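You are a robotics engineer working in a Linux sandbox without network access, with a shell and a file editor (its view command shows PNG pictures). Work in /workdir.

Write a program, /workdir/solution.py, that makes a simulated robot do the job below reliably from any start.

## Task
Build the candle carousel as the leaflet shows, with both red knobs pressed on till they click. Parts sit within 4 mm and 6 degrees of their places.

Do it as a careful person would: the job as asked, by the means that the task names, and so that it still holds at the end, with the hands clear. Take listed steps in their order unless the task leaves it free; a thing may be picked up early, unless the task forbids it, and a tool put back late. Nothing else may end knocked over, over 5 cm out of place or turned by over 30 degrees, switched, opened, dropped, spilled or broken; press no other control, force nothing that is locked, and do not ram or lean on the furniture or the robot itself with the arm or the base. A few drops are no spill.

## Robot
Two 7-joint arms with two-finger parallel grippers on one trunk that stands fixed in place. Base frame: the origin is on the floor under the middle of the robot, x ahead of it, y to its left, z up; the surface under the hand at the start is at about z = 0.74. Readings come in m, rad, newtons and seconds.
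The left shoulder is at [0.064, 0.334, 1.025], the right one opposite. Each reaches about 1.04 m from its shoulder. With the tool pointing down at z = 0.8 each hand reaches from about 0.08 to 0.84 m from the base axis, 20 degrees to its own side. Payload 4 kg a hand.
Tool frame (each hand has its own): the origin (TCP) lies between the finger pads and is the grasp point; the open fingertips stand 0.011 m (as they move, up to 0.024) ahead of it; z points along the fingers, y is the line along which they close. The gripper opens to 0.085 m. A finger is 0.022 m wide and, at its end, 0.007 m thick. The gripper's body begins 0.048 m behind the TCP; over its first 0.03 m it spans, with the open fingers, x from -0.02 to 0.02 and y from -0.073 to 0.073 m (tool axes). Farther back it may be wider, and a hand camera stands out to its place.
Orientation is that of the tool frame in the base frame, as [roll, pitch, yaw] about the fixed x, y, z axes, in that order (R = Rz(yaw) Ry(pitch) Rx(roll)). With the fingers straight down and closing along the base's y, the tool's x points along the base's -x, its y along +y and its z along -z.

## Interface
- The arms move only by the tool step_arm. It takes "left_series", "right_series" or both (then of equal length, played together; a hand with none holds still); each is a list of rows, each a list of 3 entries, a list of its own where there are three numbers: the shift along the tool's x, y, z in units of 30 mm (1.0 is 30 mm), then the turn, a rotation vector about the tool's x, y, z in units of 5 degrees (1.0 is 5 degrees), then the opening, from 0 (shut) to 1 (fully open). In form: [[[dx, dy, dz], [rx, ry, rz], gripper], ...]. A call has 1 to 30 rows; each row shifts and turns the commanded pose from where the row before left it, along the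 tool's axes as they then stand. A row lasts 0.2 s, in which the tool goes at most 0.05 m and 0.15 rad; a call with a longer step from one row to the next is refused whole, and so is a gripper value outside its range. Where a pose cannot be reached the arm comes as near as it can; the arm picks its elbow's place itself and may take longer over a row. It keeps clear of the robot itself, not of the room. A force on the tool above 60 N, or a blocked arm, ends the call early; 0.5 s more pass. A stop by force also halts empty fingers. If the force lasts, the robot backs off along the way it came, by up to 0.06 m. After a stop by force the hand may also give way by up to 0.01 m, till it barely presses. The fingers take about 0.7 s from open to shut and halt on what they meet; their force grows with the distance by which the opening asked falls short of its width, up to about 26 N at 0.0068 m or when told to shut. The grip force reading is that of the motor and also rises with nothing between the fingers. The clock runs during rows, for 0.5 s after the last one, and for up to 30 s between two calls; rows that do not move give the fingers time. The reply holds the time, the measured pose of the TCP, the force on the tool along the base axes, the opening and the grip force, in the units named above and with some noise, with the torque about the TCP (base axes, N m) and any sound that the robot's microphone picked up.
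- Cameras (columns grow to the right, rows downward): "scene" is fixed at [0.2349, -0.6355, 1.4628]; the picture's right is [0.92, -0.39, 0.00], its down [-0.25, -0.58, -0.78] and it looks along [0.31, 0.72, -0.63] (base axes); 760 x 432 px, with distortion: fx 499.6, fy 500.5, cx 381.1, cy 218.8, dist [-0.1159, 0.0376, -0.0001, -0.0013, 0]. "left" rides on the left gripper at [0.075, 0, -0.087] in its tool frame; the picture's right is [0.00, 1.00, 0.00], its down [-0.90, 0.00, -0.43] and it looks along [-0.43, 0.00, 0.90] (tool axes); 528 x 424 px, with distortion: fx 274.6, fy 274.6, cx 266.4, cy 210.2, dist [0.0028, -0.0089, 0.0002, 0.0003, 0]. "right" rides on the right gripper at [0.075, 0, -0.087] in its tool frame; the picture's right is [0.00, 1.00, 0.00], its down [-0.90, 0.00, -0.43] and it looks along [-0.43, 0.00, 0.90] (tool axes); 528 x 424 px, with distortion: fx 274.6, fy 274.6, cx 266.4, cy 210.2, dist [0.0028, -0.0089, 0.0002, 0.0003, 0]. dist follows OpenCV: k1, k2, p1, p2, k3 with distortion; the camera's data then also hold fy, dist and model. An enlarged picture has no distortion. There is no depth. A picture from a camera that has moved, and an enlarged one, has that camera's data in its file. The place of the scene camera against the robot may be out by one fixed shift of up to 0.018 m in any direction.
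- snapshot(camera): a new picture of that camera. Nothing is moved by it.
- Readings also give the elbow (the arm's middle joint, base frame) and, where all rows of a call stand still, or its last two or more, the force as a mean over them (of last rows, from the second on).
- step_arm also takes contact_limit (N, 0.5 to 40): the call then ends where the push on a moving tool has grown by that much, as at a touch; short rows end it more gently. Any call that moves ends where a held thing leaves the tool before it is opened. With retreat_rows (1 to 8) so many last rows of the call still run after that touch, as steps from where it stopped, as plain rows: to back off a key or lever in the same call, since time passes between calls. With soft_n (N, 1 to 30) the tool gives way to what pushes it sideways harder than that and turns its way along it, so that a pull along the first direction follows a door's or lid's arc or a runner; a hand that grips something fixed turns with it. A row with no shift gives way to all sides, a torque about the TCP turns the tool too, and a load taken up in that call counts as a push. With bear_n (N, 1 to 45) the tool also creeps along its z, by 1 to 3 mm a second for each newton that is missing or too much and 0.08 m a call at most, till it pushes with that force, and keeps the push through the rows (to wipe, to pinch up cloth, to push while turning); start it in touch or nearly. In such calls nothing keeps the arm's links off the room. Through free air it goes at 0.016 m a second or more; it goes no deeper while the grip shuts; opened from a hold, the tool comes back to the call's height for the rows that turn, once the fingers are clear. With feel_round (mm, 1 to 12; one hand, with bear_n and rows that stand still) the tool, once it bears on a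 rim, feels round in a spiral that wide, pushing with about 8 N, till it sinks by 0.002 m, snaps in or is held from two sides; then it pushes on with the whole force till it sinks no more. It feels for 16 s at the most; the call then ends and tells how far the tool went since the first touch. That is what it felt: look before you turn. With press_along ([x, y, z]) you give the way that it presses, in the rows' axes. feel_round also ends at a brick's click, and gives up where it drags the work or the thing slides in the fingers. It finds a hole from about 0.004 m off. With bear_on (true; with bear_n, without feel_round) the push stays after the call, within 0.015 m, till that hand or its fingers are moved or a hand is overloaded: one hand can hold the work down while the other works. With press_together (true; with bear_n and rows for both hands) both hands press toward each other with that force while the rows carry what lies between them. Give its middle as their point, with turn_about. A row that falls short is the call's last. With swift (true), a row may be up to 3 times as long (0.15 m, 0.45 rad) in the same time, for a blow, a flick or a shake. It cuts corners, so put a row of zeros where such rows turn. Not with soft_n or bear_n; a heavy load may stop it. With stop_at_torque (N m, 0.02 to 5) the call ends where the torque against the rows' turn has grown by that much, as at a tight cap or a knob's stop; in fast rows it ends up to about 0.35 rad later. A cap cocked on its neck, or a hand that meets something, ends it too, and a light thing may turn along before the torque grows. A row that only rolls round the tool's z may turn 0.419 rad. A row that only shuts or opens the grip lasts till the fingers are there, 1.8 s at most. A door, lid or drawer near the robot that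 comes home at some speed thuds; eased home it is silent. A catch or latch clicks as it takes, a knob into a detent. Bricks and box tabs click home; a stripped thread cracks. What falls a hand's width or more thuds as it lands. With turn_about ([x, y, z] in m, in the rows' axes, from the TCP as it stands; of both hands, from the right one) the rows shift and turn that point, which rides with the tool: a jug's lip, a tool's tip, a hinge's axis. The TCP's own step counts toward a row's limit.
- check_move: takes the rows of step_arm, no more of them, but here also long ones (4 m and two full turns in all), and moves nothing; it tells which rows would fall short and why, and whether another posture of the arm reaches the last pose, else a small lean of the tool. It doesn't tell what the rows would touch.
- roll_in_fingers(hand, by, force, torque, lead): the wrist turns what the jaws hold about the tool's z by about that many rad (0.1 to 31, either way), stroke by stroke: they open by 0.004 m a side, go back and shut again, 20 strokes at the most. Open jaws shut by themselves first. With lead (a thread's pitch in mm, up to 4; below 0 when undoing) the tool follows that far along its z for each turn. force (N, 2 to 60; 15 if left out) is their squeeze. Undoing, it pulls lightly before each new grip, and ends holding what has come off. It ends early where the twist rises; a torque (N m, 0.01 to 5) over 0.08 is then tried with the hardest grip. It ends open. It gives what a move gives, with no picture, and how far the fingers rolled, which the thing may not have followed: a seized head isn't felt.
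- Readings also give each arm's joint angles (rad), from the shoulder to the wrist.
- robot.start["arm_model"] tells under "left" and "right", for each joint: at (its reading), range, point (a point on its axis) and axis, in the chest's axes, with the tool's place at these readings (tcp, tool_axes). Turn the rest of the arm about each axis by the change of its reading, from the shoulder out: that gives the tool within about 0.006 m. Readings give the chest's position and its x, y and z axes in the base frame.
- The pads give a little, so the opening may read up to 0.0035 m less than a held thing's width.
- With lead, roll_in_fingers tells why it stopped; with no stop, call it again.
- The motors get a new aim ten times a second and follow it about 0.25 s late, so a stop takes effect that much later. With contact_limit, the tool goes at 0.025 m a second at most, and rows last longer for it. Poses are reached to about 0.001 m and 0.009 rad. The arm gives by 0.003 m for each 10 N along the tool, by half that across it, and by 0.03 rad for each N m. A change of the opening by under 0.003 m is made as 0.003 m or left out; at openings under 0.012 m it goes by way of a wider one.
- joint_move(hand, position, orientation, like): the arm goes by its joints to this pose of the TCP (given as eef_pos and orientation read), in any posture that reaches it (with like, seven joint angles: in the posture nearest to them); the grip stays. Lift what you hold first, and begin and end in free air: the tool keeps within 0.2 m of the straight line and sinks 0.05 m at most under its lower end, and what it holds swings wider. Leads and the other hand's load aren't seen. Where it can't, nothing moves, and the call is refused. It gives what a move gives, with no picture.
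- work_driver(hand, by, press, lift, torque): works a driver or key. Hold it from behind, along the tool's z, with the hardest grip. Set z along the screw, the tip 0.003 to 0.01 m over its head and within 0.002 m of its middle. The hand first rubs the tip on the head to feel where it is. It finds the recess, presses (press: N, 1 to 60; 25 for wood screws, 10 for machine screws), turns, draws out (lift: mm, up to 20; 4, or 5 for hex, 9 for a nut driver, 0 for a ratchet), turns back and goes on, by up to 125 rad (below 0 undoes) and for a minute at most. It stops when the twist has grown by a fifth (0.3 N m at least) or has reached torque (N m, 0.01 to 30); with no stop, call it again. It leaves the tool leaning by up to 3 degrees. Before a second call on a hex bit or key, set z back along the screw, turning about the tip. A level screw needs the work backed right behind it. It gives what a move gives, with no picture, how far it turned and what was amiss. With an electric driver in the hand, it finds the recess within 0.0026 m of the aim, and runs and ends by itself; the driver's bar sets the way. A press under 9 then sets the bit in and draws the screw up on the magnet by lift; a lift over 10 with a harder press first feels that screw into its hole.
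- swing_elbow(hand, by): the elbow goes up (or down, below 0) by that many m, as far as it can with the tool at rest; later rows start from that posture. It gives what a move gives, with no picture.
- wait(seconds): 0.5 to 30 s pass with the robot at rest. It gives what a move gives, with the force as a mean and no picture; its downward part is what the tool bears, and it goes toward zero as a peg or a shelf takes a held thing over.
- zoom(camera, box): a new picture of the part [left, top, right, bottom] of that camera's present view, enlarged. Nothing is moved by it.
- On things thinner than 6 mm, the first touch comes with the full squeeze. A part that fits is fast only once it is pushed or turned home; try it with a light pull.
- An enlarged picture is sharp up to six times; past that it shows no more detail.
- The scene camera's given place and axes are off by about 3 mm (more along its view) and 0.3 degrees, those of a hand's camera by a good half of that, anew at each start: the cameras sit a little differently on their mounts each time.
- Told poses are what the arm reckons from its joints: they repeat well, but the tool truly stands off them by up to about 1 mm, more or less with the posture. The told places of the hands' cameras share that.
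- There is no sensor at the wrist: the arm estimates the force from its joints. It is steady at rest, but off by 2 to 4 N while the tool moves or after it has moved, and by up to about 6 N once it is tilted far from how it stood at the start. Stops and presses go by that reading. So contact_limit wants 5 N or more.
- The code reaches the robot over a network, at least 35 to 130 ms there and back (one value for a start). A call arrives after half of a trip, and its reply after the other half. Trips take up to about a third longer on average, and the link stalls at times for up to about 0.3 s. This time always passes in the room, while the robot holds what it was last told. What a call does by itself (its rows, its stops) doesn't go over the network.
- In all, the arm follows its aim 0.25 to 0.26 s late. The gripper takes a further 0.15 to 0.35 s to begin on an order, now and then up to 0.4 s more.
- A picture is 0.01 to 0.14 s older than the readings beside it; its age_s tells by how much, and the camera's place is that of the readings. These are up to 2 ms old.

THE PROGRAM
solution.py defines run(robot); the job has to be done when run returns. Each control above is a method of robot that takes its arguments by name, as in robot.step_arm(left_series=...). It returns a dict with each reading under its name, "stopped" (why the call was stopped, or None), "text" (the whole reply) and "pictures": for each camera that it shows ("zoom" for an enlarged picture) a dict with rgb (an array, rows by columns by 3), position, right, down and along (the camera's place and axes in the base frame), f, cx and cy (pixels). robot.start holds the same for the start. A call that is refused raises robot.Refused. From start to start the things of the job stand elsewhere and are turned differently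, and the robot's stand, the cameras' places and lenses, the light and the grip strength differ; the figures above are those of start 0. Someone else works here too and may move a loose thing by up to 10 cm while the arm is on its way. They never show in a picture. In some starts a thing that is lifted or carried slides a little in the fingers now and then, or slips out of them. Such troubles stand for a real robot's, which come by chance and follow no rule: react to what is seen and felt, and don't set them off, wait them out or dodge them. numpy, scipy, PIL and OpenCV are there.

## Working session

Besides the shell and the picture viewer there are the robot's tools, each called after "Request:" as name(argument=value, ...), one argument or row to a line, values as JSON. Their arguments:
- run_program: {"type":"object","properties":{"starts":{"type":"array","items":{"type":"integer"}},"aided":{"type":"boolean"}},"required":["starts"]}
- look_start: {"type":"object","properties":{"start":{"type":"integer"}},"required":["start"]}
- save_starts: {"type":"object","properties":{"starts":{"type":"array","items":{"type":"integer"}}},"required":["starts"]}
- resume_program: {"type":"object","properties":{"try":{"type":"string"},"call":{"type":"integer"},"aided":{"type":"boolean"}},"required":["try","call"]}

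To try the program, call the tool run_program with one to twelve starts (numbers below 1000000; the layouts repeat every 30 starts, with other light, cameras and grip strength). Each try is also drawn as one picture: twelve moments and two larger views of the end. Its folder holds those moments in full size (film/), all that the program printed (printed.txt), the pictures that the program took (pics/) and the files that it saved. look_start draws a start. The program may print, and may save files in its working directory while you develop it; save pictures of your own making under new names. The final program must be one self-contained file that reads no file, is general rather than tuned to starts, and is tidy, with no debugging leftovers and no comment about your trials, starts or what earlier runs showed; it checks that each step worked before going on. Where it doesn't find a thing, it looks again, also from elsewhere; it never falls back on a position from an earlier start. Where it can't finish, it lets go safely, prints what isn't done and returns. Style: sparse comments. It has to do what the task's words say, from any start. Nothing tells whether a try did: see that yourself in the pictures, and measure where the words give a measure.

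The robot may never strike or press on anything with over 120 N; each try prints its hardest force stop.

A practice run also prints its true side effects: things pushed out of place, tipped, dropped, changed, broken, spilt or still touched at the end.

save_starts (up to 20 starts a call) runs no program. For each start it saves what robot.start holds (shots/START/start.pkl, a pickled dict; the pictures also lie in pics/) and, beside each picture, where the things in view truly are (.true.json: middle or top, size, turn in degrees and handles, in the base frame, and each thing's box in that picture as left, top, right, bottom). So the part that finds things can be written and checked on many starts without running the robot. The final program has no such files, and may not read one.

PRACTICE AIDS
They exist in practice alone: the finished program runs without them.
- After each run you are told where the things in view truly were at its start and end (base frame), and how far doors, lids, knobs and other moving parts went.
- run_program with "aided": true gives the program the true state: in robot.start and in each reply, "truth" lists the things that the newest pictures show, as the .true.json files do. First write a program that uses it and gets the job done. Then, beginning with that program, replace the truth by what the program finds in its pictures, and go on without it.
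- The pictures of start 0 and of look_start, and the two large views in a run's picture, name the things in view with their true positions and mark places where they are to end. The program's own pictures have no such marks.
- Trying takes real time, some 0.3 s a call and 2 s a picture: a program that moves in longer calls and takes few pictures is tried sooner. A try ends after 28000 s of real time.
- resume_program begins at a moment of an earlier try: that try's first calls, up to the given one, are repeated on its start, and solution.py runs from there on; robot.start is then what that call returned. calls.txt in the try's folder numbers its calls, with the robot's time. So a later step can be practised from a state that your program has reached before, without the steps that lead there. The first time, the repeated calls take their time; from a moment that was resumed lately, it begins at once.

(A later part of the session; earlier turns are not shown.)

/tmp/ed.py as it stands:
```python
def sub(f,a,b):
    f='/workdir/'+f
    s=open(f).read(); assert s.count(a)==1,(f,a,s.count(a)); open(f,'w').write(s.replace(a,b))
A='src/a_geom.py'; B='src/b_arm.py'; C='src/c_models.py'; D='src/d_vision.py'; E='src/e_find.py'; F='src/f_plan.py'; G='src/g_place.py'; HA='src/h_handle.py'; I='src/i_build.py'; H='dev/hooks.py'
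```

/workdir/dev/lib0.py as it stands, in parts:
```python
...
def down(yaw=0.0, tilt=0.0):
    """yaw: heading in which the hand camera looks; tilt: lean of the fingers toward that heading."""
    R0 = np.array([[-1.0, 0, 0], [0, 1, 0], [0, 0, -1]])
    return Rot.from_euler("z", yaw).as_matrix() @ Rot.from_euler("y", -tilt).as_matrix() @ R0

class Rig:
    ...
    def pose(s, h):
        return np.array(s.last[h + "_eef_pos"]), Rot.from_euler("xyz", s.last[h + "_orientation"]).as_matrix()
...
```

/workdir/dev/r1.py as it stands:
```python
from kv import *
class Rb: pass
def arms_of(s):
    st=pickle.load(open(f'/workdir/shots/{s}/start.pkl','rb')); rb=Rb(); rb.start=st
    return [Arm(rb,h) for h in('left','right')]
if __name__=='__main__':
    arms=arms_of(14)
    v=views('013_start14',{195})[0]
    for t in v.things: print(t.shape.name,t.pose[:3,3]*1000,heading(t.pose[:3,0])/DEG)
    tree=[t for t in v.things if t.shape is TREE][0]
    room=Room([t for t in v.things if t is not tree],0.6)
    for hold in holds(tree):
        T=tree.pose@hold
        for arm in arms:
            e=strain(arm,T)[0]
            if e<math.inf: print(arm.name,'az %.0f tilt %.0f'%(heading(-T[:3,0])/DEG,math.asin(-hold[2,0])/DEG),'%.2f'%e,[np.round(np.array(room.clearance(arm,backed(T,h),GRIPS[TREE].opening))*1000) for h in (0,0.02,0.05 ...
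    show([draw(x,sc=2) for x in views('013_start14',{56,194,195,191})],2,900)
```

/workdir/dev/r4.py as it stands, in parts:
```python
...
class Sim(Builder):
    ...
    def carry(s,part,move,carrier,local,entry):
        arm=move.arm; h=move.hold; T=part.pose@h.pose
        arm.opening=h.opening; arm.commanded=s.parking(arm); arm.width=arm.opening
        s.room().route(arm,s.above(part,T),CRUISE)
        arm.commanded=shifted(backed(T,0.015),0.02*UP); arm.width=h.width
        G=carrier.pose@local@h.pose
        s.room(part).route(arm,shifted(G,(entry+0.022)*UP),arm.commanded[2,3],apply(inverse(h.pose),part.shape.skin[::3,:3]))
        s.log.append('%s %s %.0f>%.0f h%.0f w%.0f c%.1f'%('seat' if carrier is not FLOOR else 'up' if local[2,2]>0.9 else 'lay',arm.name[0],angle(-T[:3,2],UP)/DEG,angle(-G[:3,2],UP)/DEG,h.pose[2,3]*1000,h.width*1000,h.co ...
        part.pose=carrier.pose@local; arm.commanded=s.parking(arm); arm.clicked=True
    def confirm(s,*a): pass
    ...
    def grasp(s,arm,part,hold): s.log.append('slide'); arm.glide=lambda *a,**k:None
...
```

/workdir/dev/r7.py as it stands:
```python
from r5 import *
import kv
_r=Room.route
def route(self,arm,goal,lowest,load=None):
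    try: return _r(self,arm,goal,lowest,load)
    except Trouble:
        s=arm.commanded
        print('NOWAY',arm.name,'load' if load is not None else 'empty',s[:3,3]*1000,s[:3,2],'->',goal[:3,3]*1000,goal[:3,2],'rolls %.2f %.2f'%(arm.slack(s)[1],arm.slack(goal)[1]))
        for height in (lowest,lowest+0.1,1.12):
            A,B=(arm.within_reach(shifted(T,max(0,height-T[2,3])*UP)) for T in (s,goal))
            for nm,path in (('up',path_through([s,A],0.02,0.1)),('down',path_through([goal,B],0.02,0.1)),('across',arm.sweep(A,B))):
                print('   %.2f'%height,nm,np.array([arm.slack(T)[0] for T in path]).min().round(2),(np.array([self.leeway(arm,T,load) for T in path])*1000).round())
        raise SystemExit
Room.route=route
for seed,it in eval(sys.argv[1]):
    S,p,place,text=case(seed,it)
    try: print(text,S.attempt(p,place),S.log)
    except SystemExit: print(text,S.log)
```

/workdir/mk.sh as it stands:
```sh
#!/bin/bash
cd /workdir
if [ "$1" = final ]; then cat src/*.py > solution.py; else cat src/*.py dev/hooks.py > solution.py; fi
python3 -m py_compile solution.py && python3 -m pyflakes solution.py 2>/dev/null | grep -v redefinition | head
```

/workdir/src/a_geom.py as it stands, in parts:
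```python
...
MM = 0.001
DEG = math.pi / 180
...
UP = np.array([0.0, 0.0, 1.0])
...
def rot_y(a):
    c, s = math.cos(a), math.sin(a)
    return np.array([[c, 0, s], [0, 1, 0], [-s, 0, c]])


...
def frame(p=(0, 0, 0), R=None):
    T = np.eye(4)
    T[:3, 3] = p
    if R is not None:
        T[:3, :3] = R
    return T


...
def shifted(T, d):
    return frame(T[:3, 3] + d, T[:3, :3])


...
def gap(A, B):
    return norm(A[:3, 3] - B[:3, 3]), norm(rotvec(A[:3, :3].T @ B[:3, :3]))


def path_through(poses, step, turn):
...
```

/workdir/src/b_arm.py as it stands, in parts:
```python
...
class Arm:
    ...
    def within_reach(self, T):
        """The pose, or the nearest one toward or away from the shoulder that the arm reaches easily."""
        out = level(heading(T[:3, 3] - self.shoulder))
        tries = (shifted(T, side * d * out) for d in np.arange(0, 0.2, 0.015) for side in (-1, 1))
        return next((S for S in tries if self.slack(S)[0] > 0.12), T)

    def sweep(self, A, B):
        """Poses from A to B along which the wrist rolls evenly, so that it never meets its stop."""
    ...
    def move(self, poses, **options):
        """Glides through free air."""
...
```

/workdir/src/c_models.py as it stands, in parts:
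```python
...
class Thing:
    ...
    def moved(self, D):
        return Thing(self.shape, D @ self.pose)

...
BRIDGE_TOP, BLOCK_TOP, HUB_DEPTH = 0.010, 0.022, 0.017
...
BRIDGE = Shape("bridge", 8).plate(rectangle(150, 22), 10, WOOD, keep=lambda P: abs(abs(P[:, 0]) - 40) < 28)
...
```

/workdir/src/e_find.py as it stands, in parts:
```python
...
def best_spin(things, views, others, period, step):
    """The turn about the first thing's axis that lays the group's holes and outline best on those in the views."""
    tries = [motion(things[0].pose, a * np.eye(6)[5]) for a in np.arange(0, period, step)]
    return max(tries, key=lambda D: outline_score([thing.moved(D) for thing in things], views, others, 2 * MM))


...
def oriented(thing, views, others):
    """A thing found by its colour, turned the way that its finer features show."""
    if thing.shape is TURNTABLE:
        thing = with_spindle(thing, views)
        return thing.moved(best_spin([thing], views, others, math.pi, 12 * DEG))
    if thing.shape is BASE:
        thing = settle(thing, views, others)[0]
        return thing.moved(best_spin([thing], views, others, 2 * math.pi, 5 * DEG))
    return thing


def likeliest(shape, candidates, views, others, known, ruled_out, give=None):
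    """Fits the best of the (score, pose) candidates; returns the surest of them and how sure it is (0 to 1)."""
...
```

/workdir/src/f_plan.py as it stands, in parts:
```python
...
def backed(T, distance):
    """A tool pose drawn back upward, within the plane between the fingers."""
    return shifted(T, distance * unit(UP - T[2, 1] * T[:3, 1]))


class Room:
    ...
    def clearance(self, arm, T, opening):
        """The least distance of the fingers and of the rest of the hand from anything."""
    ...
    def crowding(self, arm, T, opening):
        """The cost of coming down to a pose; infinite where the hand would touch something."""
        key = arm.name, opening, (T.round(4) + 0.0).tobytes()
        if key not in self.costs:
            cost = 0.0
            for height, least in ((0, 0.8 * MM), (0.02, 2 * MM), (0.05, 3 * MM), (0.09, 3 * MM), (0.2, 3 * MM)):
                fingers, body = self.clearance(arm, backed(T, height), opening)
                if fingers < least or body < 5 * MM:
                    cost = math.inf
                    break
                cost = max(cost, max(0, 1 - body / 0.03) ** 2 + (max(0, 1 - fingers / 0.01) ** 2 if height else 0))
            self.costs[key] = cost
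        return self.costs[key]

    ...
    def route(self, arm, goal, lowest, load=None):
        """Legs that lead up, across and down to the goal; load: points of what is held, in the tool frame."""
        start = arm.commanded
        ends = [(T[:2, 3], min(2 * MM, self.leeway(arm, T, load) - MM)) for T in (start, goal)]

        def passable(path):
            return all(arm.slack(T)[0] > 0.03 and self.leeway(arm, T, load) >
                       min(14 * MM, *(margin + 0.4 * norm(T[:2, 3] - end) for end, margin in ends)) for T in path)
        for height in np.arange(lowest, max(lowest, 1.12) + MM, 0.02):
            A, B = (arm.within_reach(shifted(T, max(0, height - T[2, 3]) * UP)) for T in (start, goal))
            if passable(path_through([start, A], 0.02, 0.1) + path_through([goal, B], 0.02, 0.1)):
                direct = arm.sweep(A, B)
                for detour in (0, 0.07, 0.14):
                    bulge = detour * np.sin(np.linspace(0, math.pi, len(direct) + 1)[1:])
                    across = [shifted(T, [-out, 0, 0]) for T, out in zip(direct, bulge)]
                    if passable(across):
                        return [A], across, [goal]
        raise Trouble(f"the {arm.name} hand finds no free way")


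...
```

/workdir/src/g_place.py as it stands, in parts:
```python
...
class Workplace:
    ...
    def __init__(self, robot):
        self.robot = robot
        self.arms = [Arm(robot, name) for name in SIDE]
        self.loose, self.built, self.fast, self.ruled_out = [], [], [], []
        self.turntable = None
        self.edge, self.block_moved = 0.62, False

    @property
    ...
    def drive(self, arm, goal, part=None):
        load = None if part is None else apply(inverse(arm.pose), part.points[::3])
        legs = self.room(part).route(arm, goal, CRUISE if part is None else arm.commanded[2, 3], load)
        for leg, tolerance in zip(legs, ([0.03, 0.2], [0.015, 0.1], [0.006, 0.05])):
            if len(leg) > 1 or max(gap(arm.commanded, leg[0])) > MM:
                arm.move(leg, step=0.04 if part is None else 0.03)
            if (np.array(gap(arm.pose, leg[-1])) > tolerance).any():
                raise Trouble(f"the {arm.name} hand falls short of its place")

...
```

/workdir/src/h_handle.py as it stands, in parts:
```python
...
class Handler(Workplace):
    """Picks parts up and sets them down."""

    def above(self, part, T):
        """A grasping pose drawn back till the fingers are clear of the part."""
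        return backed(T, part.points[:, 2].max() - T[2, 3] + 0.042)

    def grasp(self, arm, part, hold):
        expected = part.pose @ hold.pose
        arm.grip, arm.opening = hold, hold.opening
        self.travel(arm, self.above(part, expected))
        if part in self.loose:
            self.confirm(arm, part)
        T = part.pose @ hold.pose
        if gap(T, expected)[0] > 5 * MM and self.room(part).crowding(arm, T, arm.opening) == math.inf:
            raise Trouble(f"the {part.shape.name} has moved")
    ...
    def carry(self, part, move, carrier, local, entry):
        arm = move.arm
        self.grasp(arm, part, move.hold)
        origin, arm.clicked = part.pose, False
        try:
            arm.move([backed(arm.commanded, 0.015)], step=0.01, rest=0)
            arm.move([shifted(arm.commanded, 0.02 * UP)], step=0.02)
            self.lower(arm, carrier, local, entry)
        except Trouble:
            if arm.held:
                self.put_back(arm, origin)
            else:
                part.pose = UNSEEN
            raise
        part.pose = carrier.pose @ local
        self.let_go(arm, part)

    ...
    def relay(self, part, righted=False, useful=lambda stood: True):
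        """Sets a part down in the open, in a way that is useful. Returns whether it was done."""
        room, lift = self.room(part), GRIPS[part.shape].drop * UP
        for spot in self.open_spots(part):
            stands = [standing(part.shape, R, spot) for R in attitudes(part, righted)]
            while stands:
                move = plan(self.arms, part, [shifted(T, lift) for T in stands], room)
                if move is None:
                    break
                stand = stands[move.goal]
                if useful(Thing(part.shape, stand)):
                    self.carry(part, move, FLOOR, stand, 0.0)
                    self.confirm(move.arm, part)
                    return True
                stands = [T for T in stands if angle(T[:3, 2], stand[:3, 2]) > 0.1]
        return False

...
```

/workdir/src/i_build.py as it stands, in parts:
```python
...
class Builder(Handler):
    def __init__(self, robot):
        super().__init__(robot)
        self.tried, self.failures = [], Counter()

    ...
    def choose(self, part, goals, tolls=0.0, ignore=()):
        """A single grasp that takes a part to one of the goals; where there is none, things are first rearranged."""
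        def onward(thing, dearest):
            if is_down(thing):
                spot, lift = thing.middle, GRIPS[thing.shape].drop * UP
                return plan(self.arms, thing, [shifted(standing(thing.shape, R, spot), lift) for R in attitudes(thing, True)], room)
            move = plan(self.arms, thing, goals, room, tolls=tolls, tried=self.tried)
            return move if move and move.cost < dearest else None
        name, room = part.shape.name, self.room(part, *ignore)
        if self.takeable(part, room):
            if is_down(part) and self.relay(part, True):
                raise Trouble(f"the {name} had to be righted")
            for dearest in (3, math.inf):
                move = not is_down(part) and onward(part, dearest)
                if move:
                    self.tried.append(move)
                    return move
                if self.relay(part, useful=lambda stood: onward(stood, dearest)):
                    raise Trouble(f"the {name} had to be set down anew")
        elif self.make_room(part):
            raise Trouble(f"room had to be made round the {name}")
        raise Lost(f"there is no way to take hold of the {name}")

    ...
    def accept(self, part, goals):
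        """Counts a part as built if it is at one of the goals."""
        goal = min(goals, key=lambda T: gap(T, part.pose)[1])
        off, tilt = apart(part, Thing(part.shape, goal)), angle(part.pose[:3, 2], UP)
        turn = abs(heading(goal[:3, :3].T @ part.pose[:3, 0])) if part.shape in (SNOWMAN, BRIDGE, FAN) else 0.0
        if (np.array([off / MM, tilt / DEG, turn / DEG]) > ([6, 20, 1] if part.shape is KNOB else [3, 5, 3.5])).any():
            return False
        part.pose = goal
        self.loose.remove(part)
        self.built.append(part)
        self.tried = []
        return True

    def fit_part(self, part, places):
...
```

```bash
cd /workdir/dev && OMP_NUM_THREADS=1 python3 r7.py "[(2,15),(2,27)]" 2>&1 | cut -c1-260
```

```text
NOWAY left empty [ 430.  460. 1030.] [ 0.  0. -1.] -> [637.921  84.078 823.95 ] [-0.258 -0.512 -0.819] rolls 0.34 -1.06
   1.00 up 0.27 [62.]
   1.00 down 0.29 [ 5.  4.  2.  4. 16. 24. 26. 37. 52.]
   1.00 across 0.29 [ 76.  90. 104. 118. 130. 140. 150. 160. 150. 139. 128. 118. 112. 107. 101.  95.  88.  81.  74.  68.  61.  52.]
   1.10 up 0.24 [62. 62. 62. 62.]
   1.10 down 0.15 [  2.   0.  -2.  -3.   8.  23.  46.  49.  58.  77.  85.  88.  98. 107.]
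   1.10 across 0.15 [ 76.  91. 105. 120. 130. 141. 151. 161. 166. 160. 153. 147. 141. 136. 131. 126. 121. 116. 112. 107.]
   1.12 up 0.24 [62. 62. 62. 62. 62.]
   1.12 down 0.13 [  2.  -1.  -3.  -4.   2.  17.  32.  53.  57.  65.  84.  94.  97. 101. 117. 121.]
   1.12 across 0.13 [ 76.  90. 104. 119. 129. 139. 149. 159. 167. 166. 162. 157. 153. 148. 143. 139. 134. 130. 125. 121.]
15 knob 0 ON s14 [635.  78. 771.] az0 gap22 []
NOWAY left empty [ 430.  460. 1030.] [ 0.  0. -1.] -> [ 476.761 -305.502  807.6  ] [ 0.707 -0.183 -0.683] rolls 0.34 -2.22
   1.00 up 0.27 [62.]
   1.00 down 0.74 [ 35.  31.  12.   6.   1.  -4.  -4. -11. -11. -11.]
   1.00 across 0.13 [ 81. 100. 118. 137. 156. 175. 194. 214. 233. 251. 252. 253. 253. 252. 251. 251. 250. 249. 248. 248. 247. 246. 246. 245. 245. 241. 222. 202. 183. 164. 145. 125. 106.  88.  69.  49.  29.   9. -11.]
   1.10 up 0.24 [62. 62. 62. 62.]
   1.10 down 0.67 [ 35.  31.  11.   6.  -1.  -4.  -4. -11. -11. -11. -11. -11. -11. -11. -11.]
   1.10 across 0.08 [ 81. 100. 119. 138. 157. 176. 195. 214. 234. 252. 252. 253. 254. 255. 256. 257. 258. 259. 260. 261. 262. 263. 265. 266. 261. 241. 222. 203. 183. 164. 145. 126. 107.  88.  69.  49.  29.   9. -11.]
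   1.12 up 0.24 [62. 62. 62. 62. 62.]
   1.12 down 0.61 [ 35.  30.  11.   6.  -1.  -4.  -4. -11. -11. -11. -11. -11. -11. -11. -11. -11.]
   1.12 across 0.07 [ 81. 100. 119. 138. 157. 176. 195. 215. 234. 251. 252. 253. 254. 255. 256. 257. 258. 259. 260. 261. 262. 263. 265. 266. 261. 241. 222. 203. 183. 164. 145. 126. 107.  88.  69.  49.  29.   9. -11.]
27 snowman 95 ON s19 [642. -23. 773.] az168 gap4 ['lay r 16>15 h29 w58 c1.0']
```

```bash
cd /workdir && cp -r src /tmp/src_v19 && PYTHONPATH=/tmp python3 - <<'E'
from ed import *
sub(F,'''            cost = 0.0
            for height, least in ((0, 0.8 * MM), (0.02, 2 * MM), (0.05, 3 * MM), (0.09, 3 * MM), (0.2, 3 * MM)):
                fingers, body = self.clearance(arm, backed(T, height), opening)
''','''            cost = 0.0
            for height, least in ((0, 0.8 * MM), (0.02, 2 * MM), (0.05, 3 * MM), (0.09, 3 * MM), (0.2, 3 * MM)):
                back = min(height, 0.05)
                fingers, body = self.clearance(arm, shifted(backed(T, back), (height - back) * UP), opening)
''')
sub(F,'''            A, B = (arm.within_reach(shifted(T, max(0, height - T[2, 3]) * UP)) for T in (start, goal))
            if passable(path_through([start, A], 0.02, 0.1) + path_through([goal, B], 0.02, 0.1)):
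                direct = arm.sweep(A, B)
''','''            up, down = ([T] + [arm.within_reach(shifted(T, share * max(0, height - T[2, 3]) * UP)) for share in (0.5, 1)]
                        for T in (start, goal))
            if passable(path_through(up, 0.02, 0.1) + path_through(down, 0.02, 0.1)):
                direct = arm.sweep(up[-1], down[-1])
''')
sub(F,'''                        return [A], across, [goal]''','''                        return up[1:], across, down[1::-1]''')
sub(G,'''            if len(leg) > 1 or max(gap(arm.commanded, leg[0])) > MM:''','''            if any(max(gap(arm.commanded, T)) > MM for T in leg):''')
sub(HA,'''    """Picks parts up and sets them down."""

''','''    """Picks parts up and sets them down."""

    def __init__(self, robot):
        super().__init__(robot)
        self.tried, self.block_moved = [], False

''')
sub(G,'''        self.turntable = None
        self.edge, self.block_moved = 0.62, False
''','''        self.turntable, self.edge = None, 0.62
''')
sub(HA,'''        arm = move.arm
        self.grasp(arm, part, move.hold)
''','''        arm = move.arm
        self.tried.append(move)
        self.grasp(arm, part, move.hold)
''')
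sub(HA,'''[shifted(T, lift) for T in stands], room)''','''[shifted(T, lift) for T in stands], room, tried=self.tried)''')
sub(HA,'''                    self.confirm(move.arm, part)
                    return True''','''                    self.tried = []
                    self.confirm(move.arm, part)
                    return True''')
sub(I,'''        self.tried, self.failures = [], Counter()''','''        self.failures = Counter()''')
sub(I,'''                    self.tried.append(move)
''','')
sub(E,'''        return thing.moved(best_spin([thing], views, others, 2 * math.pi, 5 * DEG))
    return thing
''','''        return thing.moved(best_spin([thing], views, others, 2 * math.pi, 5 * DEG))
    if thing.shape is BRIDGE and thing.pose[2, 2] < 0:
        return Thing(BRIDGE, thing.pose @ frame(BRIDGE_TOP * UP, rot_y(math.pi)))
    return thing
''')
E
./mk.sh; cd dev;  OMP_NUM_THREADS=1 python3 r7.py "[(2,15),(2,27)]" 2>&1 | cut -c1-260
```

```text
NOWAY left empty [ 430.  460. 1030.] [ 0.  0. -1.] -> [637.921  84.078 823.95 ] [-0.258 -0.512 -0.819] rolls 0.34 -1.06
   1.00 up 0.27 [62.]
   1.00 down 0.29 [ 5.  4.  2.  4. 16. 24. 26. 37. 52.]
   1.00 across 0.29 [ 76.  90. 104. 118. 130. 140. 150. 160. 150. 139. 128. 118. 112. 107. 101.  95.  88.  81.  74.  68.  61.  52.]
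   1.10 up 0.24 [62. 62. 62. 62.]
   1.10 down 0.15 [  2.   0.  -2.  -3.   8.  23.  46.  49.  58.  77.  85.  88.  98. 107.]
   1.10 across 0.15 [ 76.  91. 105. 120. 130. 141. 151. 161. 166. 160. 153. 147. 141. 136. 131. 126. 121. 116. 112. 107.]
   1.12 up 0.24 [62. 62. 62. 62. 62.]
   1.12 down 0.13 [  2.  -1.  -3.  -4.   2.  17.  32.  53.  57.  65.  84.  94.  97. 101. 117. 121.]
   1.12 across 0.13 [ 76.  90. 104. 119. 129. 139. 149. 159. 167. 166. 162. 157. 153. 148. 143. 139. 134. 130. 125. 121.]
15 knob 0 ON s14 [635.  78. 771.] az0 gap22 []
27 snowman 95 ON s19 [642. -23. 773.] az168 gap4 ok ['lay r 16>15 h29 w58 c1.0', 'up r 33>60 h26 w27 c1.4', 'seat r 35>35 h35 w27 c0.0']
```

```bash
cd /workdir/dev && sed -i 's|            A,B=(arm.within_reach(shifted(T,max(0,height-T\[2,3\])\*UP)) for T in (s,goal))|            U,Dn=([T]+[arm.within_reach(shifted(T,sh*max(0,height-T[2,3])*UP)) for sh in (.5,1)] for T in (s,goal)); A,B=U[-1],Dn[-1]; print([T[:3,3]*1000 for T in Dn], self.leeway(arm,goal,load))|; s|path_through(\[s,A\]|path_through(U|; s|path_through(\[goal,B\]|path_through(Dn|' r7.py && OMP_NUM_THREADS=1 python3 r7.py "[(2,15)]" 2>&1 | cut -c1-260
```

```text
NOWAY left empty [ 430.  460. 1030.] [ 0.  0. -1.] -> [637.921  84.078 823.95 ] [-0.258 -0.512 -0.819] rolls 0.34 -1.06
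[array([637.921,  84.078, 823.95 ]), array([637.921,  84.078, 911.975]), array([ 637.921,   84.078, 1000.   ])] 0.005474784048128328
   1.00 up 0.27 [62. 62.]
   1.00 down 0.29 [ 5.  4.  3.  1. 10. 17. 26. 26. 39. 52.]
   1.00 across 0.29 [ 76.  90. 104. 118. 130. 140. 150. 160. 150. 139. 128. 118. 112. 107. 101.  95.  88.  81.  74.  68.  61.  52.]
[array([637.921,  84.078, 823.95 ]), array([637.921,  84.078, 961.975]), array([ 596.514,  101.698, 1100.   ])] 0.005474784048128328
   1.10 up 0.24 [62. 62. 62. 62.]
   1.10 down 0.15 [  5.   4.   2.   4.  16.  24.  26.  36.  53.  68.  73.  78.  83. 101. 107.]
   1.10 across 0.15 [ 76.  91. 105. 120. 130. 141. 151. 161. 166. 160. 153. 147. 141. 136. 131. 126. 121. 116. 112. 107.]
[array([637.921,  84.078, 823.95 ]), array([637.921,  84.078, 971.975]), array([ 582.712,  107.572, 1120.   ])] 0.005474784048128328
   1.12 up 0.24 [62. 62. 62. 62. 62. 62.]
   1.12 down 0.13 [  5.   4.   3.   1.  12.  20.  26.  28.  47.  65.  73.  80.  87. 101. 114. 121.]
   1.12 across 0.13 [ 76.  90. 104. 119. 129. 139. 149. 159. 167. 166. 162. 157. 153. 148. 143. 139. 134. 130. 125. 121.]
15 knob 0 ON s14 [635.  78. 771.] az0 gap22 []
```

```bash
cd /workdir && PYTHONPATH=/tmp python3 - <<'E'
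from ed import *
sub(F,'''                back = min(height, 0.05)
                fingers, body = self.clearance(arm, shifted(backed(T, back), (height - back) * UP), opening)
''','''                fingers, body = self.clearance(arm, backed(T, height), opening)
''')
sub(F,'''            up, down = ([T] + [arm.within_reach(shifted(T, share * max(0, height - T[2, 3]) * UP)) for share in (0.5, 1)]
''','''            up, down = ([T] + [arm.within_reach(backed(T, share * max(0, height - T[2, 3]))) for share in (0.5, 1)]
''')
E
./mk.sh; cd dev;  OMP_NUM_THREADS=1 python3 r5.py 2 "[15,27]" 2>&1 | cut -c1-260; (OMP_NUM_THREADS=1 timeout 500 python3 r5.py 5 48 > /tmp/mc5.txt 2>&1 & OMP_NUM_THREADS=1 timeout 500 python3 r5.py 6 48 > /tmp/mc6.txt 2>&1; wait); grep -c " ok " /tmp/mc5.txt /tmp/mc6.txt; grep -h "FAIL\|NOWAY\|Error" /tmp/mc5.txt /tmp/mc6.txt | cut -c1-220
```

```text
15 knob 0 ON s14 [635.  78. 771.] az0 gap22 FAIL the left hand finds no free way ['NOWAY', 'NOWAY', 'NOWAY', 'NOWAY', 'NOWAY'] 12s
27 snowman 95 ON s19 [642. -23. 773.] az168 gap4 ok ['lay r 16>15 h29 w58 c1.0', 'up l 47>45 h52 w21 c1.4', 'seat r 35>35 h35 w27 c0.0'] 6s
/tmp/mc5.txt:36
/tmp/mc6.txt:38
8 pillar 90 ON s1 [718. -89. 770.] az-67 gap12 FAIL there is no way to take hold of the pillar [] 13s
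12 knob 106 ON s10 [675. -13. 771.] az-53 gap13 FAIL there is no way to take hold of the knob [] 13s
13 knob 170 ON s4 [688. 143. 771.] az2 gap33 FAIL there is no way to take hold of the knob [] 22s
15 knob 0 ON s19 [691.  61. 771.] az0 gap14 FAIL there is no way to take hold of the knob [] 22s
26 tree 103 ON s17 [571.  55. 773.] az-72 gap8 FAIL there is no way to take hold of the tree [] 11s
29 knob 170 ON s17 [669.  -4. 771.] az-52 gap9 FAIL there is no way to take hold of the knob [] 78s
44 knob 108 ON s6 [684. -25. 771.] az153 gap13 FAIL there is no way to take hold of the knob [] 8s
47 knob 0 ON s19 [633. 132. 771.] az0 gap4 FAIL there is no way to take hold of the knob [] 21s
12 knob 88 ON s3 [595.  26. 771.] az121 gap10 FAIL there is no way to take hold of the knob [] 16s
13 knob 170 ON s5 [690. -73. 771.] az-59 gap23 FAIL there is no way to take hold of the knob [] 29s
14 tealight 90 ON s16 [716. -32. 779.] az-161 gap24 FAIL there is no way to take hold of the tealight [] 9s
27 snowman 95 ON s14 [680.  -7. 773.] az-82 gap26 FAIL the right hand finds no free way ['NOWAY', 'NOWAY', 'NOWAY', 'NOWAY', 'NOWAY'] 8s
28 knob 87 ON s8 [652. 191. 771.] az-130 gap3 FAIL there is no way to take hold of the knob [] 12s
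29 knob 170 ON s3 [686.  85. 771.] az-106 gap8 FAIL there is no way to take hold of the knob [] 57s
31 knob 0 ON s12 [671. 103. 771.] az0 gap5 FAIL there is no way to take hold of the knob [] 21s
42 tree 103 ON s12 [715.  59. 773.] az-143 gap4 FAIL there is no way to take hold of the tree [] 13s
45 knob 170 ON s13 [683. 162. 771.] az-77 gap30 FAIL there is no way to take hold of the knob [] 20s
```

```bash
cd /workdir && sed -i 's|        arm=move.arm; h=move.hold; T=part.pose@h.pose|        arm=move.arm; h=move.hold; T=part.pose@h.pose; s.tried.append(move)|' dev/r4.py && cd dev && OMP_NUM_THREADS=1 python3 r5.py 2 "[15]" | cut -c1-200; OMP_NUM_THREADS=1 python3 r5.py 6 "[27]" | cut -c1-200; cd ..; ./mk.sh
```

```text
15 knob 0 ON s14 [635.  78. 771.] az0 gap22 FAIL the left hand finds no free way ['NOWAY', 'NOWAY', 'NOWAY', 'NOWAY', 'NOWAY'] 13s
27 snowman 95 ON s14 [680.  -7. 773.] az-82 gap26 FAIL the right hand finds no free way ['NOWAY', 'NOWAY', 'NOWAY', 'NOWAY', 'NOWAY'] 9s
```

Request:
run_program(
  starts=[45,46,47,48,49,60],
  aided=true,
)

```text
start 45: the program ran to its end; ended at 5008 s after 1679 calls; force stops 0; side effects: none; picture: runs/022_start45/film.png
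truly, at the start (base frame, m): carousel base middle [0.598, 0.174, 0.753], turned -88.0 degrees; carousel turntable middle [0.621, -0.07, 0.828], turned 72.0 degrees; turned fir tree middle [0.624, -0.326, 0.771], turned 141.0 degrees; turned snowman middle [0.501, -0.342, 0.769], turned -52.0 degrees; carousel pillar middle [0.696, -0.162, 0.825], turned -90.0 degrees; carousel pillar middle [0.695, -0.222, 0.825], turned -90.0 degrees; carousel bridge middle [0.49, 0.512, 0.745], turned 89.0 degrees; carousel fan middle [0.648, 0.448, 0.765], turned -74.0 degrees; carousel tealight middle [0.44, 0.335, 0.748], turned -132.0 degrees; carousel tealight middle [0.482, 0.011, 0.748], turned -10.0 degrees; ball knob middle [0.446, 0.148, 0.751], turned -23.0 degrees; ball knob middle [0.544, -0.075, 0.751], turned 163.0 degrees; spindle block middle [0.696, -0.132, 0.751], turned -90.0 degrees; box leaflet middle [0.861, -0.08, 0.873], turned 90.0 degrees; carousel leaflet middle [0.888, 0.371, 0.873], turned -90.0 degrees
truly, at the end (base frame, m): carousel base middle [0.596, 0.174, 0.753], turned -87.0 degrees; carousel turntable middle [0.596, 0.174, 0.84], turned -85.0 degrees; turned fir tree middle [0.626, 0.177, 0.8], turned 55.0 degrees; turned snowman middle [0.566, 0.171, 0.798], turned -85.0 degrees; carousel pillar middle [0.56, 0.294, 0.763], turned 56.0 degrees; carousel pillar middle [0.695, -0.222, 0.825], turned -90.0 degrees; carousel bridge middle [0.49, 0.512, 0.745], turned 89.0 degrees; carousel fan middle [0.648, 0.448, 0.765], turned -74.0 degrees; carousel tealight middle [0.532, 0.222, 0.768], turned -144.0 degrees; carousel tealight middle [0.537, 0.119, 0.768], turned -6.0 degrees; ball knob middle [0.446, 0.148, 0.751], turned -23.0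 degrees; ball knob middle [0.544, -0.075, 0.751], turned 163.0 degrees
the tree has slipped out of the fingers; going at it again
the tree had to be set down anew; going at it again
the tree had to be righted; going at it again
the pillar has slipped out of the fingers; going at it again
the pillar is not seen; going at it again
the pillar is not seen; going at it again
the pillar is not seen; going at it again
the pillar is not seen; going at it again
the pillar is not seen; going at it again
the pillar is not seen; going at it again
the pillar does not go into its place; going at it again
Stopping: the pillar does not go into its place. Not done: a fan is not in place; a pillar is not in place; a pillar is not in place; a bridge is not in place; a knob is not in place; a knob is not in place.

start 46: the simulator could not run this start; take another

start 47: the program ran to its end; ended at 4531 s after 1454 calls; force stops 10, the hardest at 80 N; side effects: none; picture: runs/022_start47/film.png
truly, at the start (base frame, m): carousel base middle [0.636, 0.07, 0.753], turned -87.0 degrees; carousel turntable middle [0.562, -0.133, 0.827], turned -156.0 degrees; turned fir tree middle [0.444, 0.144, 0.771], turned 76.0 degrees; turned snowman middle [0.49, -0.287, 0.769], turned 166.0 degrees; carousel pillar middle [0.653, -0.255, 0.825], turned -90.0 degrees; carousel pillar middle [0.652, -0.315, 0.825], turned -90.0 degrees; carousel bridge middle [0.468, 0.293, 0.745], turned -77.0 degrees; carousel fan middle [0.642, 0.307, 0.765], turned 166.0 degrees; carousel tealight middle [0.465, 0.047, 0.748], turned 88.0 degrees; carousel tealight middle [0.575, -0.263, 0.748], turned -64.0 degrees; ball knob middle [0.463, -0.036, 0.751], turned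 -174.0 degrees; ball knob middle [0.675, -0.4, 0.751], turned -149.0 degrees; spindle block middle [0.653, -0.225, 0.751], turned -90.0 degrees
truly, at the end (base frame, m): carousel base middle [0.636, 0.07, 0.753], turned -87.0 degrees; carousel turntable middle [0.636, 0.07, 0.84], turned -117.0 degrees; turned fir tree middle [0.444, 0.144, 0.771], turned 76.0 degrees; turned snowman middle [0.595, 0.073, 0.804], turned -119.0 degrees; carousel pillar middle [0.653, -0.255, 0.825], turned -90.0 degrees; carousel pillar middle [0.652, -0.315, 0.825], turned -90.0 degrees; carousel bridge middle [0.468, 0.293, 0.745], turned -77.0 degrees; carousel fan middle [0.642, 0.307, 0.765], turned 166.0 degrees; carousel tealight middle [0.465, 0.047, 0.748], turned 88.0 degrees; carousel tealight middle [0.575, -0.263, 0.748], turned -64.0 degrees; ball knob middle [0.463, -0.036, 0.751], turned -174.0 degrees; ball knob middle [0.675, -0.4, 0.751], turned -149.0 degrees; spindle block middle [0.653, -0.225, 0.751], turned -90.0 degrees
truly, parts that move: brown pizza box right back ear turns from 90 (shut) to 0 (open) degrees: 0 at the start, 0 to 0 on the way, 0 at the end; brown pizza box right lid wing turns from 90 (shut) to 0 (open) degrees: 0 at the start, 0 to 0 on the way, 0 at the end
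the snowman has slipped out of the fingers; going at it again
the snowman is not seen; going at it again
the snowman is not seen; going at it again
the snowman is not seen; going at it again
the snowman is not seen; going at it again
the left hand falls short of its place; going at it again
the snowman is not seen; going at it again
the snowman is not where it was expected; going at it again
Stopping: the left hand falls short of its place. Not done: a fan is not in place; a pillar is not in place; a pillar is not in place; a bridge is not in place; a tealight is not in place; a tealight is not in place; a snowman is not in place; a tree is not in place; a knob is not in place; a knob is not in place.

start 48: the program did not end by itself; ended at 996 s after 478 calls; force stops 0; side effects: none; picture: runs/022_start48/film.png
truly, at the start (base frame, m): carousel base middle [0.622, 0.022, 0.753], turned -87.0 degrees; carousel turntable middle [0.654, -0.223, 0.842], turned -63.0 degrees; turned fir tree middle [0.544, -0.376, 0.771], turned 98.0 degrees; turned snowman middle [0.438, -0.28, 0.769], turned -108.0 degrees; carousel pillar middle [0.65, -0.313, 0.825], turned -93.0 degrees; carousel pillar middle [0.647, -0.373, 0.825], turned -93.0 degrees; carousel bridge middle [0.5, 0.333, 0.745], turned -86.0 degrees; carousel fan middle [0.641, 0.245, 0.765], turned 180.0 degrees; carousel tealight middle [0.458, -0.015, 0.748], turned 32.0 degrees; carousel tealight middle [0.513, -0.252, 0.748], turned 158.0 degrees; ball knob middle [0.473, -0.07, 0.751], turned 173.0 degrees; ball knob middle [0.458, -0.421, 0.751], turned -121.0 degrees; carousel leaflet middle [0.884, 0.229, 0.873], turned -92.0 degrees; spindle block middle [0.651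, -0.283, 0.751], turned -93.0 degrees
truly, at the end (base frame, m): carousel base middle [0.622, 0.022, 0.753], turned -87.0 degrees; carousel turntable middle [0.622, 0.022, 0.84], turned 94.0 degrees; turned fir tree middle [0.653, 0.024, 0.8], turned -140.0 degrees; turned snowman middle [0.592, 0.02, 0.798], turned -86.0 degrees; carousel pillar middle [0.65, -0.313, 0.825], turned -92.0 degrees; carousel pillar middle [0.647, -0.373, 0.825], turned -92.0 degrees; carousel bridge middle [0.5, 0.333, 0.745], turned -86.0 degrees; carousel fan middle [0.641, 0.245, 0.765], turned 180.0 degrees; carousel tealight middle [0.495, 0.036, 0.759], turned 83.0 degrees; carousel tealight middle [0.563, -0.033, 0.768], turned -174.0 degrees; ball knob middle [0.473, -0.07, 0.751], turned 173.0 degrees; ball knob middle [0.458, -0.421, 0.751], turned -121.0 degrees; box leaflet middle [0.861, -0.23, 0.873], turned 90.0 degrees; spindle block middle [0.651, -0.283, 0.751], turned -92.0 degrees; carousel leaflet middle [0.884, 0.229, 0.873], turned -92.0 degrees
truly, parts that move: brown pizza box right side turns from 90 (shut) to 0 (open) degrees: 0 at the start, 0 to 0 on the way, 0 at the end; brown pizza box right back ear turns from 90 (shut) to 0 (open) degrees: 0 at the start, 0 to 0 on the way, 0 at the end; brown pizza box right lid wing turns from 90 (shut) to 0 (open) degrees: 0 at the start, 0 to 0 on the way, 0 at the end
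the snowman has slipped out of the fingers; going at it again
the snowman had to be righted; going at it again
the tealight has slipped out of the fingers; going at it again
the tealight has slipped out of the fingers; going at it again

start 49: the program did not end by itself; ended at 630 s after 318 calls; force stops 0; side effects: none; picture: runs/022_start49/film.png
truly, at the start (base frame, m): carousel base middle [0.62, 0.045, 0.753], turned -84.0 degrees; carousel turntable middle [0.663, -0.42, 0.832], turned -113.0 degrees; turned fir tree middle [0.46, -0.435, 0.771], turned -38.0 degrees; turned snowman middle [0.722, -0.19, 0.769], turned -1.0 degrees; carousel pillar middle [0.66, -0.265, 0.825], turned -90.0 degrees; carousel pillar middle [0.66, -0.325, 0.825], turned -90.0 degrees; carousel bridge middle [0.457, 0.272, 0.745], turned 58.0 degrees; carousel fan middle [0.652, 0.407, 0.765], turned 156.0 degrees; carousel tealight middle [0.591, 0.248, 0.748], turned -64.0 degrees; carousel tealight middle [0.436, 0.101, 0.748], turned 139.0 degrees; ball knob middle [0.506, -0.188, 0.751], turned 13.0 degrees; ball knob middle [0.577, -0.154, 0.751], turned 126.0 degrees; spindle block middle [0.66, -0.235, 0.751], turned -90.0 degrees; carousel leaflet middle [0.887, 0.268, 0.873], turned -90.0 degrees
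truly, at the end (base frame, m): carousel base middle [0.62, 0.045, 0.753], turned -84.0 degrees; carousel turntable middle [0.62, 0.045, 0.84], turned 95.0 degrees; turned fir tree middle [0.65, 0.048, 0.8], turned 88.0 degrees; turned snowman middle [0.59, 0.043, 0.798], turned -84.0 degrees; carousel pillar middle [0.612, 0.12, 0.823], turned -54.0 degrees; carousel bridge middle [0.457, 0.272, 0.745], turned 58.0 degrees; carousel fan middle [0.652, 0.407, 0.765], turned 156.0 degrees; carousel tealight middle [0.552, 0.091, 0.768], turned -89.0 degrees; carousel tealight middle [0.563, -0.012, 0.768], turned 159.0 degrees; ball knob middle [0.506, -0.188, 0.751], turned 13.0 degrees; ball knob middle [0.577, -0.154, 0.751], turned 126.0 degrees; carousel leaflet middle [0.887, 0.268, 0.873], turned -90.0 degrees; spindle block middle [0.66, -0.235, 0.751], turned -90.0 degrees
truly, parts that move: brown pizza box right lid wing turns from 90 (shut) to 0 (open) degrees: 0 at the start, 0 to 0 on the way, 0 at the end; brown pizza box right back ear turns from 90 (shut) to 0 (open) degrees: 0 at the start, 0 to 0 on the way, 0 at the end
the snowman had to be set down anew; going at it again
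the pillar has slipped out of the fingers; going at it again

start 60: the program ran to its end; ended at 2104 s after 895 calls; force stops 0; side effects: none; picture: runs/022_start60/film.png
truly, at the start (base frame, m): carousel base middle [0.635, 0.185, 0.753], turned -92.0 degrees; carousel turntable middle [0.62, -0.061, 0.827], turned 144.0 degrees; turned fir tree middle [0.441, -0.051, 0.771], turned -47.0 degrees; turned snowman middle [0.677, -0.31, 0.769], turned 102.0 degrees; carousel pillar middle [0.7, -0.16, 0.825], turned -84.0 degrees; carousel pillar middle [0.706, -0.219, 0.825], turned -84.0 degrees; carousel bridge middle [0.516, 0.444, 0.745], turned -101.0 degrees; carousel fan middle [0.661, 0.4, 0.765], turned -90.0 degrees; carousel tealight middle [0.482, 0.228, 0.748], turned 108.0 degrees; carousel tealight middle [0.437, 0.362, 0.748], turned 79.0 degrees; ball knob middle [0.536, -0.084, 0.751], turned 133.0 degrees; ball knob middle [0.53, 0.036, 0.751], turned -23.0 degrees; carousel leaflet middle [0.877, 0.372, 0.873], turned -87.0 degrees
truly, at the end (base frame, m): carousel base middle [0.635, 0.185, 0.753], turned -92.0 degrees; carousel turntable middle [0.635, 0.184, 0.84], turned 89.0 degrees; turned fir tree middle [0.666, 0.184, 0.8], turned -76.0 degrees; turned snowman middle [0.606, 0.185, 0.798], turned -92.0 degrees; carousel pillar middle [0.638, 0.259, 0.823], turned -70.0 degrees; carousel pillar middle [0.633, 0.109, 0.823], turned -56.0 degrees; carousel bridge middle [0.636, 0.185, 0.885], turned -92.0 degrees; carousel fan middle [0.661, 0.4, 0.765], turned -90.0 degrees; carousel tealight middle [0.571, 0.135, 0.768], turned 122.0 degrees; carousel tealight middle [0.575, 0.238, 0.768], turned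 62.0 degrees; ball knob middle [0.536, -0.084, 0.751], turned 133.0 degrees; ball knob middle [0.619, 0.252, 0.77], turned -73.0 degrees
truly, parts that move: brown pizza box right side turns from 90 (shut) to 0 (open) degrees: 0 at the start, 0 to 0 on the way, 0 at the end; brown pizza box right lid wing turns from 90 (shut) to 0 (open) degrees: 0 at the start, 0 to 0 on the way, 0 at the end
the turntable has slipped out of the fingers; going at it again
the snowman had to be set down anew; going at it again
the snowman has slipped out of the fingers; going at it again
the knob has slipped out of the fingers; going at it again
there is no way to take hold of the knob; going at it again
there is no way to take hold of the knob; going at it again
there is no way to take hold of the knob; going at it again
there is no way to take hold of the knob; going at it again
there is no way to take hold of the knob; going at it again
there is no way to take hold of the knob; going at it again
there is no way to take hold of the knob; going at it again
Stopping: there is no way to take hold of the knob. Not done: a fan is not in place; a knob is not in place; a knob is not in place.
```

```bash
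cd /workdir; for s in 48 49; do ls runs/022_start$s; tail -12 runs/022_start$s/log.txt | cut -c1-220; tail -3 runs/022_start$s/calls.txt | cut -c1-200; tail -5 runs/022_start$s/printed.txt; done; free -m
```

```text
calls.txt
film
film.png
log.txt
pics
printed.txt
solution.py
 995.9 #478 plan block right tilt -0 cost 0.01 goal 0 w60 cpu 0.0
 995.9 #478 plan tealight None cpu 0.2
 995.9 #478 plan block right tilt -0 cost 0.00 goal 0 w60 cpu 0.0
 995.9 #478 plan tealight None cpu 0.2
 995.9 #478 plan block right tilt -0 cost 0.00 goal 0 w60 cpu 0.0
 995.9 #478 plan tealight None cpu 0.2
 995.9 #478 plan block right tilt -0 cost 0.00 goal 0 w60 cpu 0.0
 995.9 #478 plan tealight None cpu 0.2
 995.9 #478 plan block right tilt 15 cost 0.06 goal 0 w60 cpu 0.0
 995.9 #478 plan tealight None cpu 0.2
 995.9 #478 plan block right tilt 15 cost 0.06 goal 0 w60 cpu 0.0
 995.9 #478 plan tealight None cpu 0.2
476 994.9 s step_arm
477 995.9 s step_arm
478 995.9 s zoom
the snowman has slipped out of the fingers; going at it again
the snowman had to be righted; going at it again
the tealight has slipped out of the fingers; going at it again
the tealight has slipped out of the fingers; going at it again
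calls.txt
film
film.png
log.txt
pics
printed.txt
solution.py
 518.5 #265   creep False off [-0.1  0.2 -0.1] dF [-0.5  0.2  0.1]
 519.8 #266   jaws 0.0 -> 18.7 grip 33.1 dF [-0.4  0.  -0.3]
 524.2 #269 DROP near 4 mm, height 57
 529.5 #270    reply step_arm fake drop | FAKE left the tool
 529.5 #270    ! drive the pillar has slipped out of the fingers 
 529.5 #270    ! lower the pillar has slipped out of the fingers 
 529.5 #270    ! seat the pillar has slipped out of the fingers 
 529.5 #270 PRINT the pillar has slipped out of the fingers; going at it again
 539.2 #274 STRAIGHTENED right [ 0.9  1.   0.9  0.8 -0.9  1.4 -2.3] [ 0.   0.2  0.   1.5 -0.   1.4  0. ]
 579.7 #304   read_spin 0.80 truth d[ 2.1  1.2 -1.1] tilt 0.0/0 yaw -85/95
 579.7 #304   locate pillar 13 sure 0.44 (array([614.3, 121.3, 821.9]), 'truth d[2.3 1.3 0.4] tilt 0.1/0 yaw 39/-54')
 630.3 #318   locate pillar 5 sure 0.23 (array([614.1, 121.1, 815. ]), 'truth d[ 2.1  1.1 -6.5] tilt 0.0/0 yaw -0/-54')
316 627.3 s zoom
317 630.3 s step_arm
318 630.4 s zoom
the snowman had to be set down anew; going at it again
the pillar has slipped out of the fingers; going at it again
               total        used        free      shared  buff/cache   available
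Mem:            3984         359        3622          13         232        3625
Swap:              0           0           0
```

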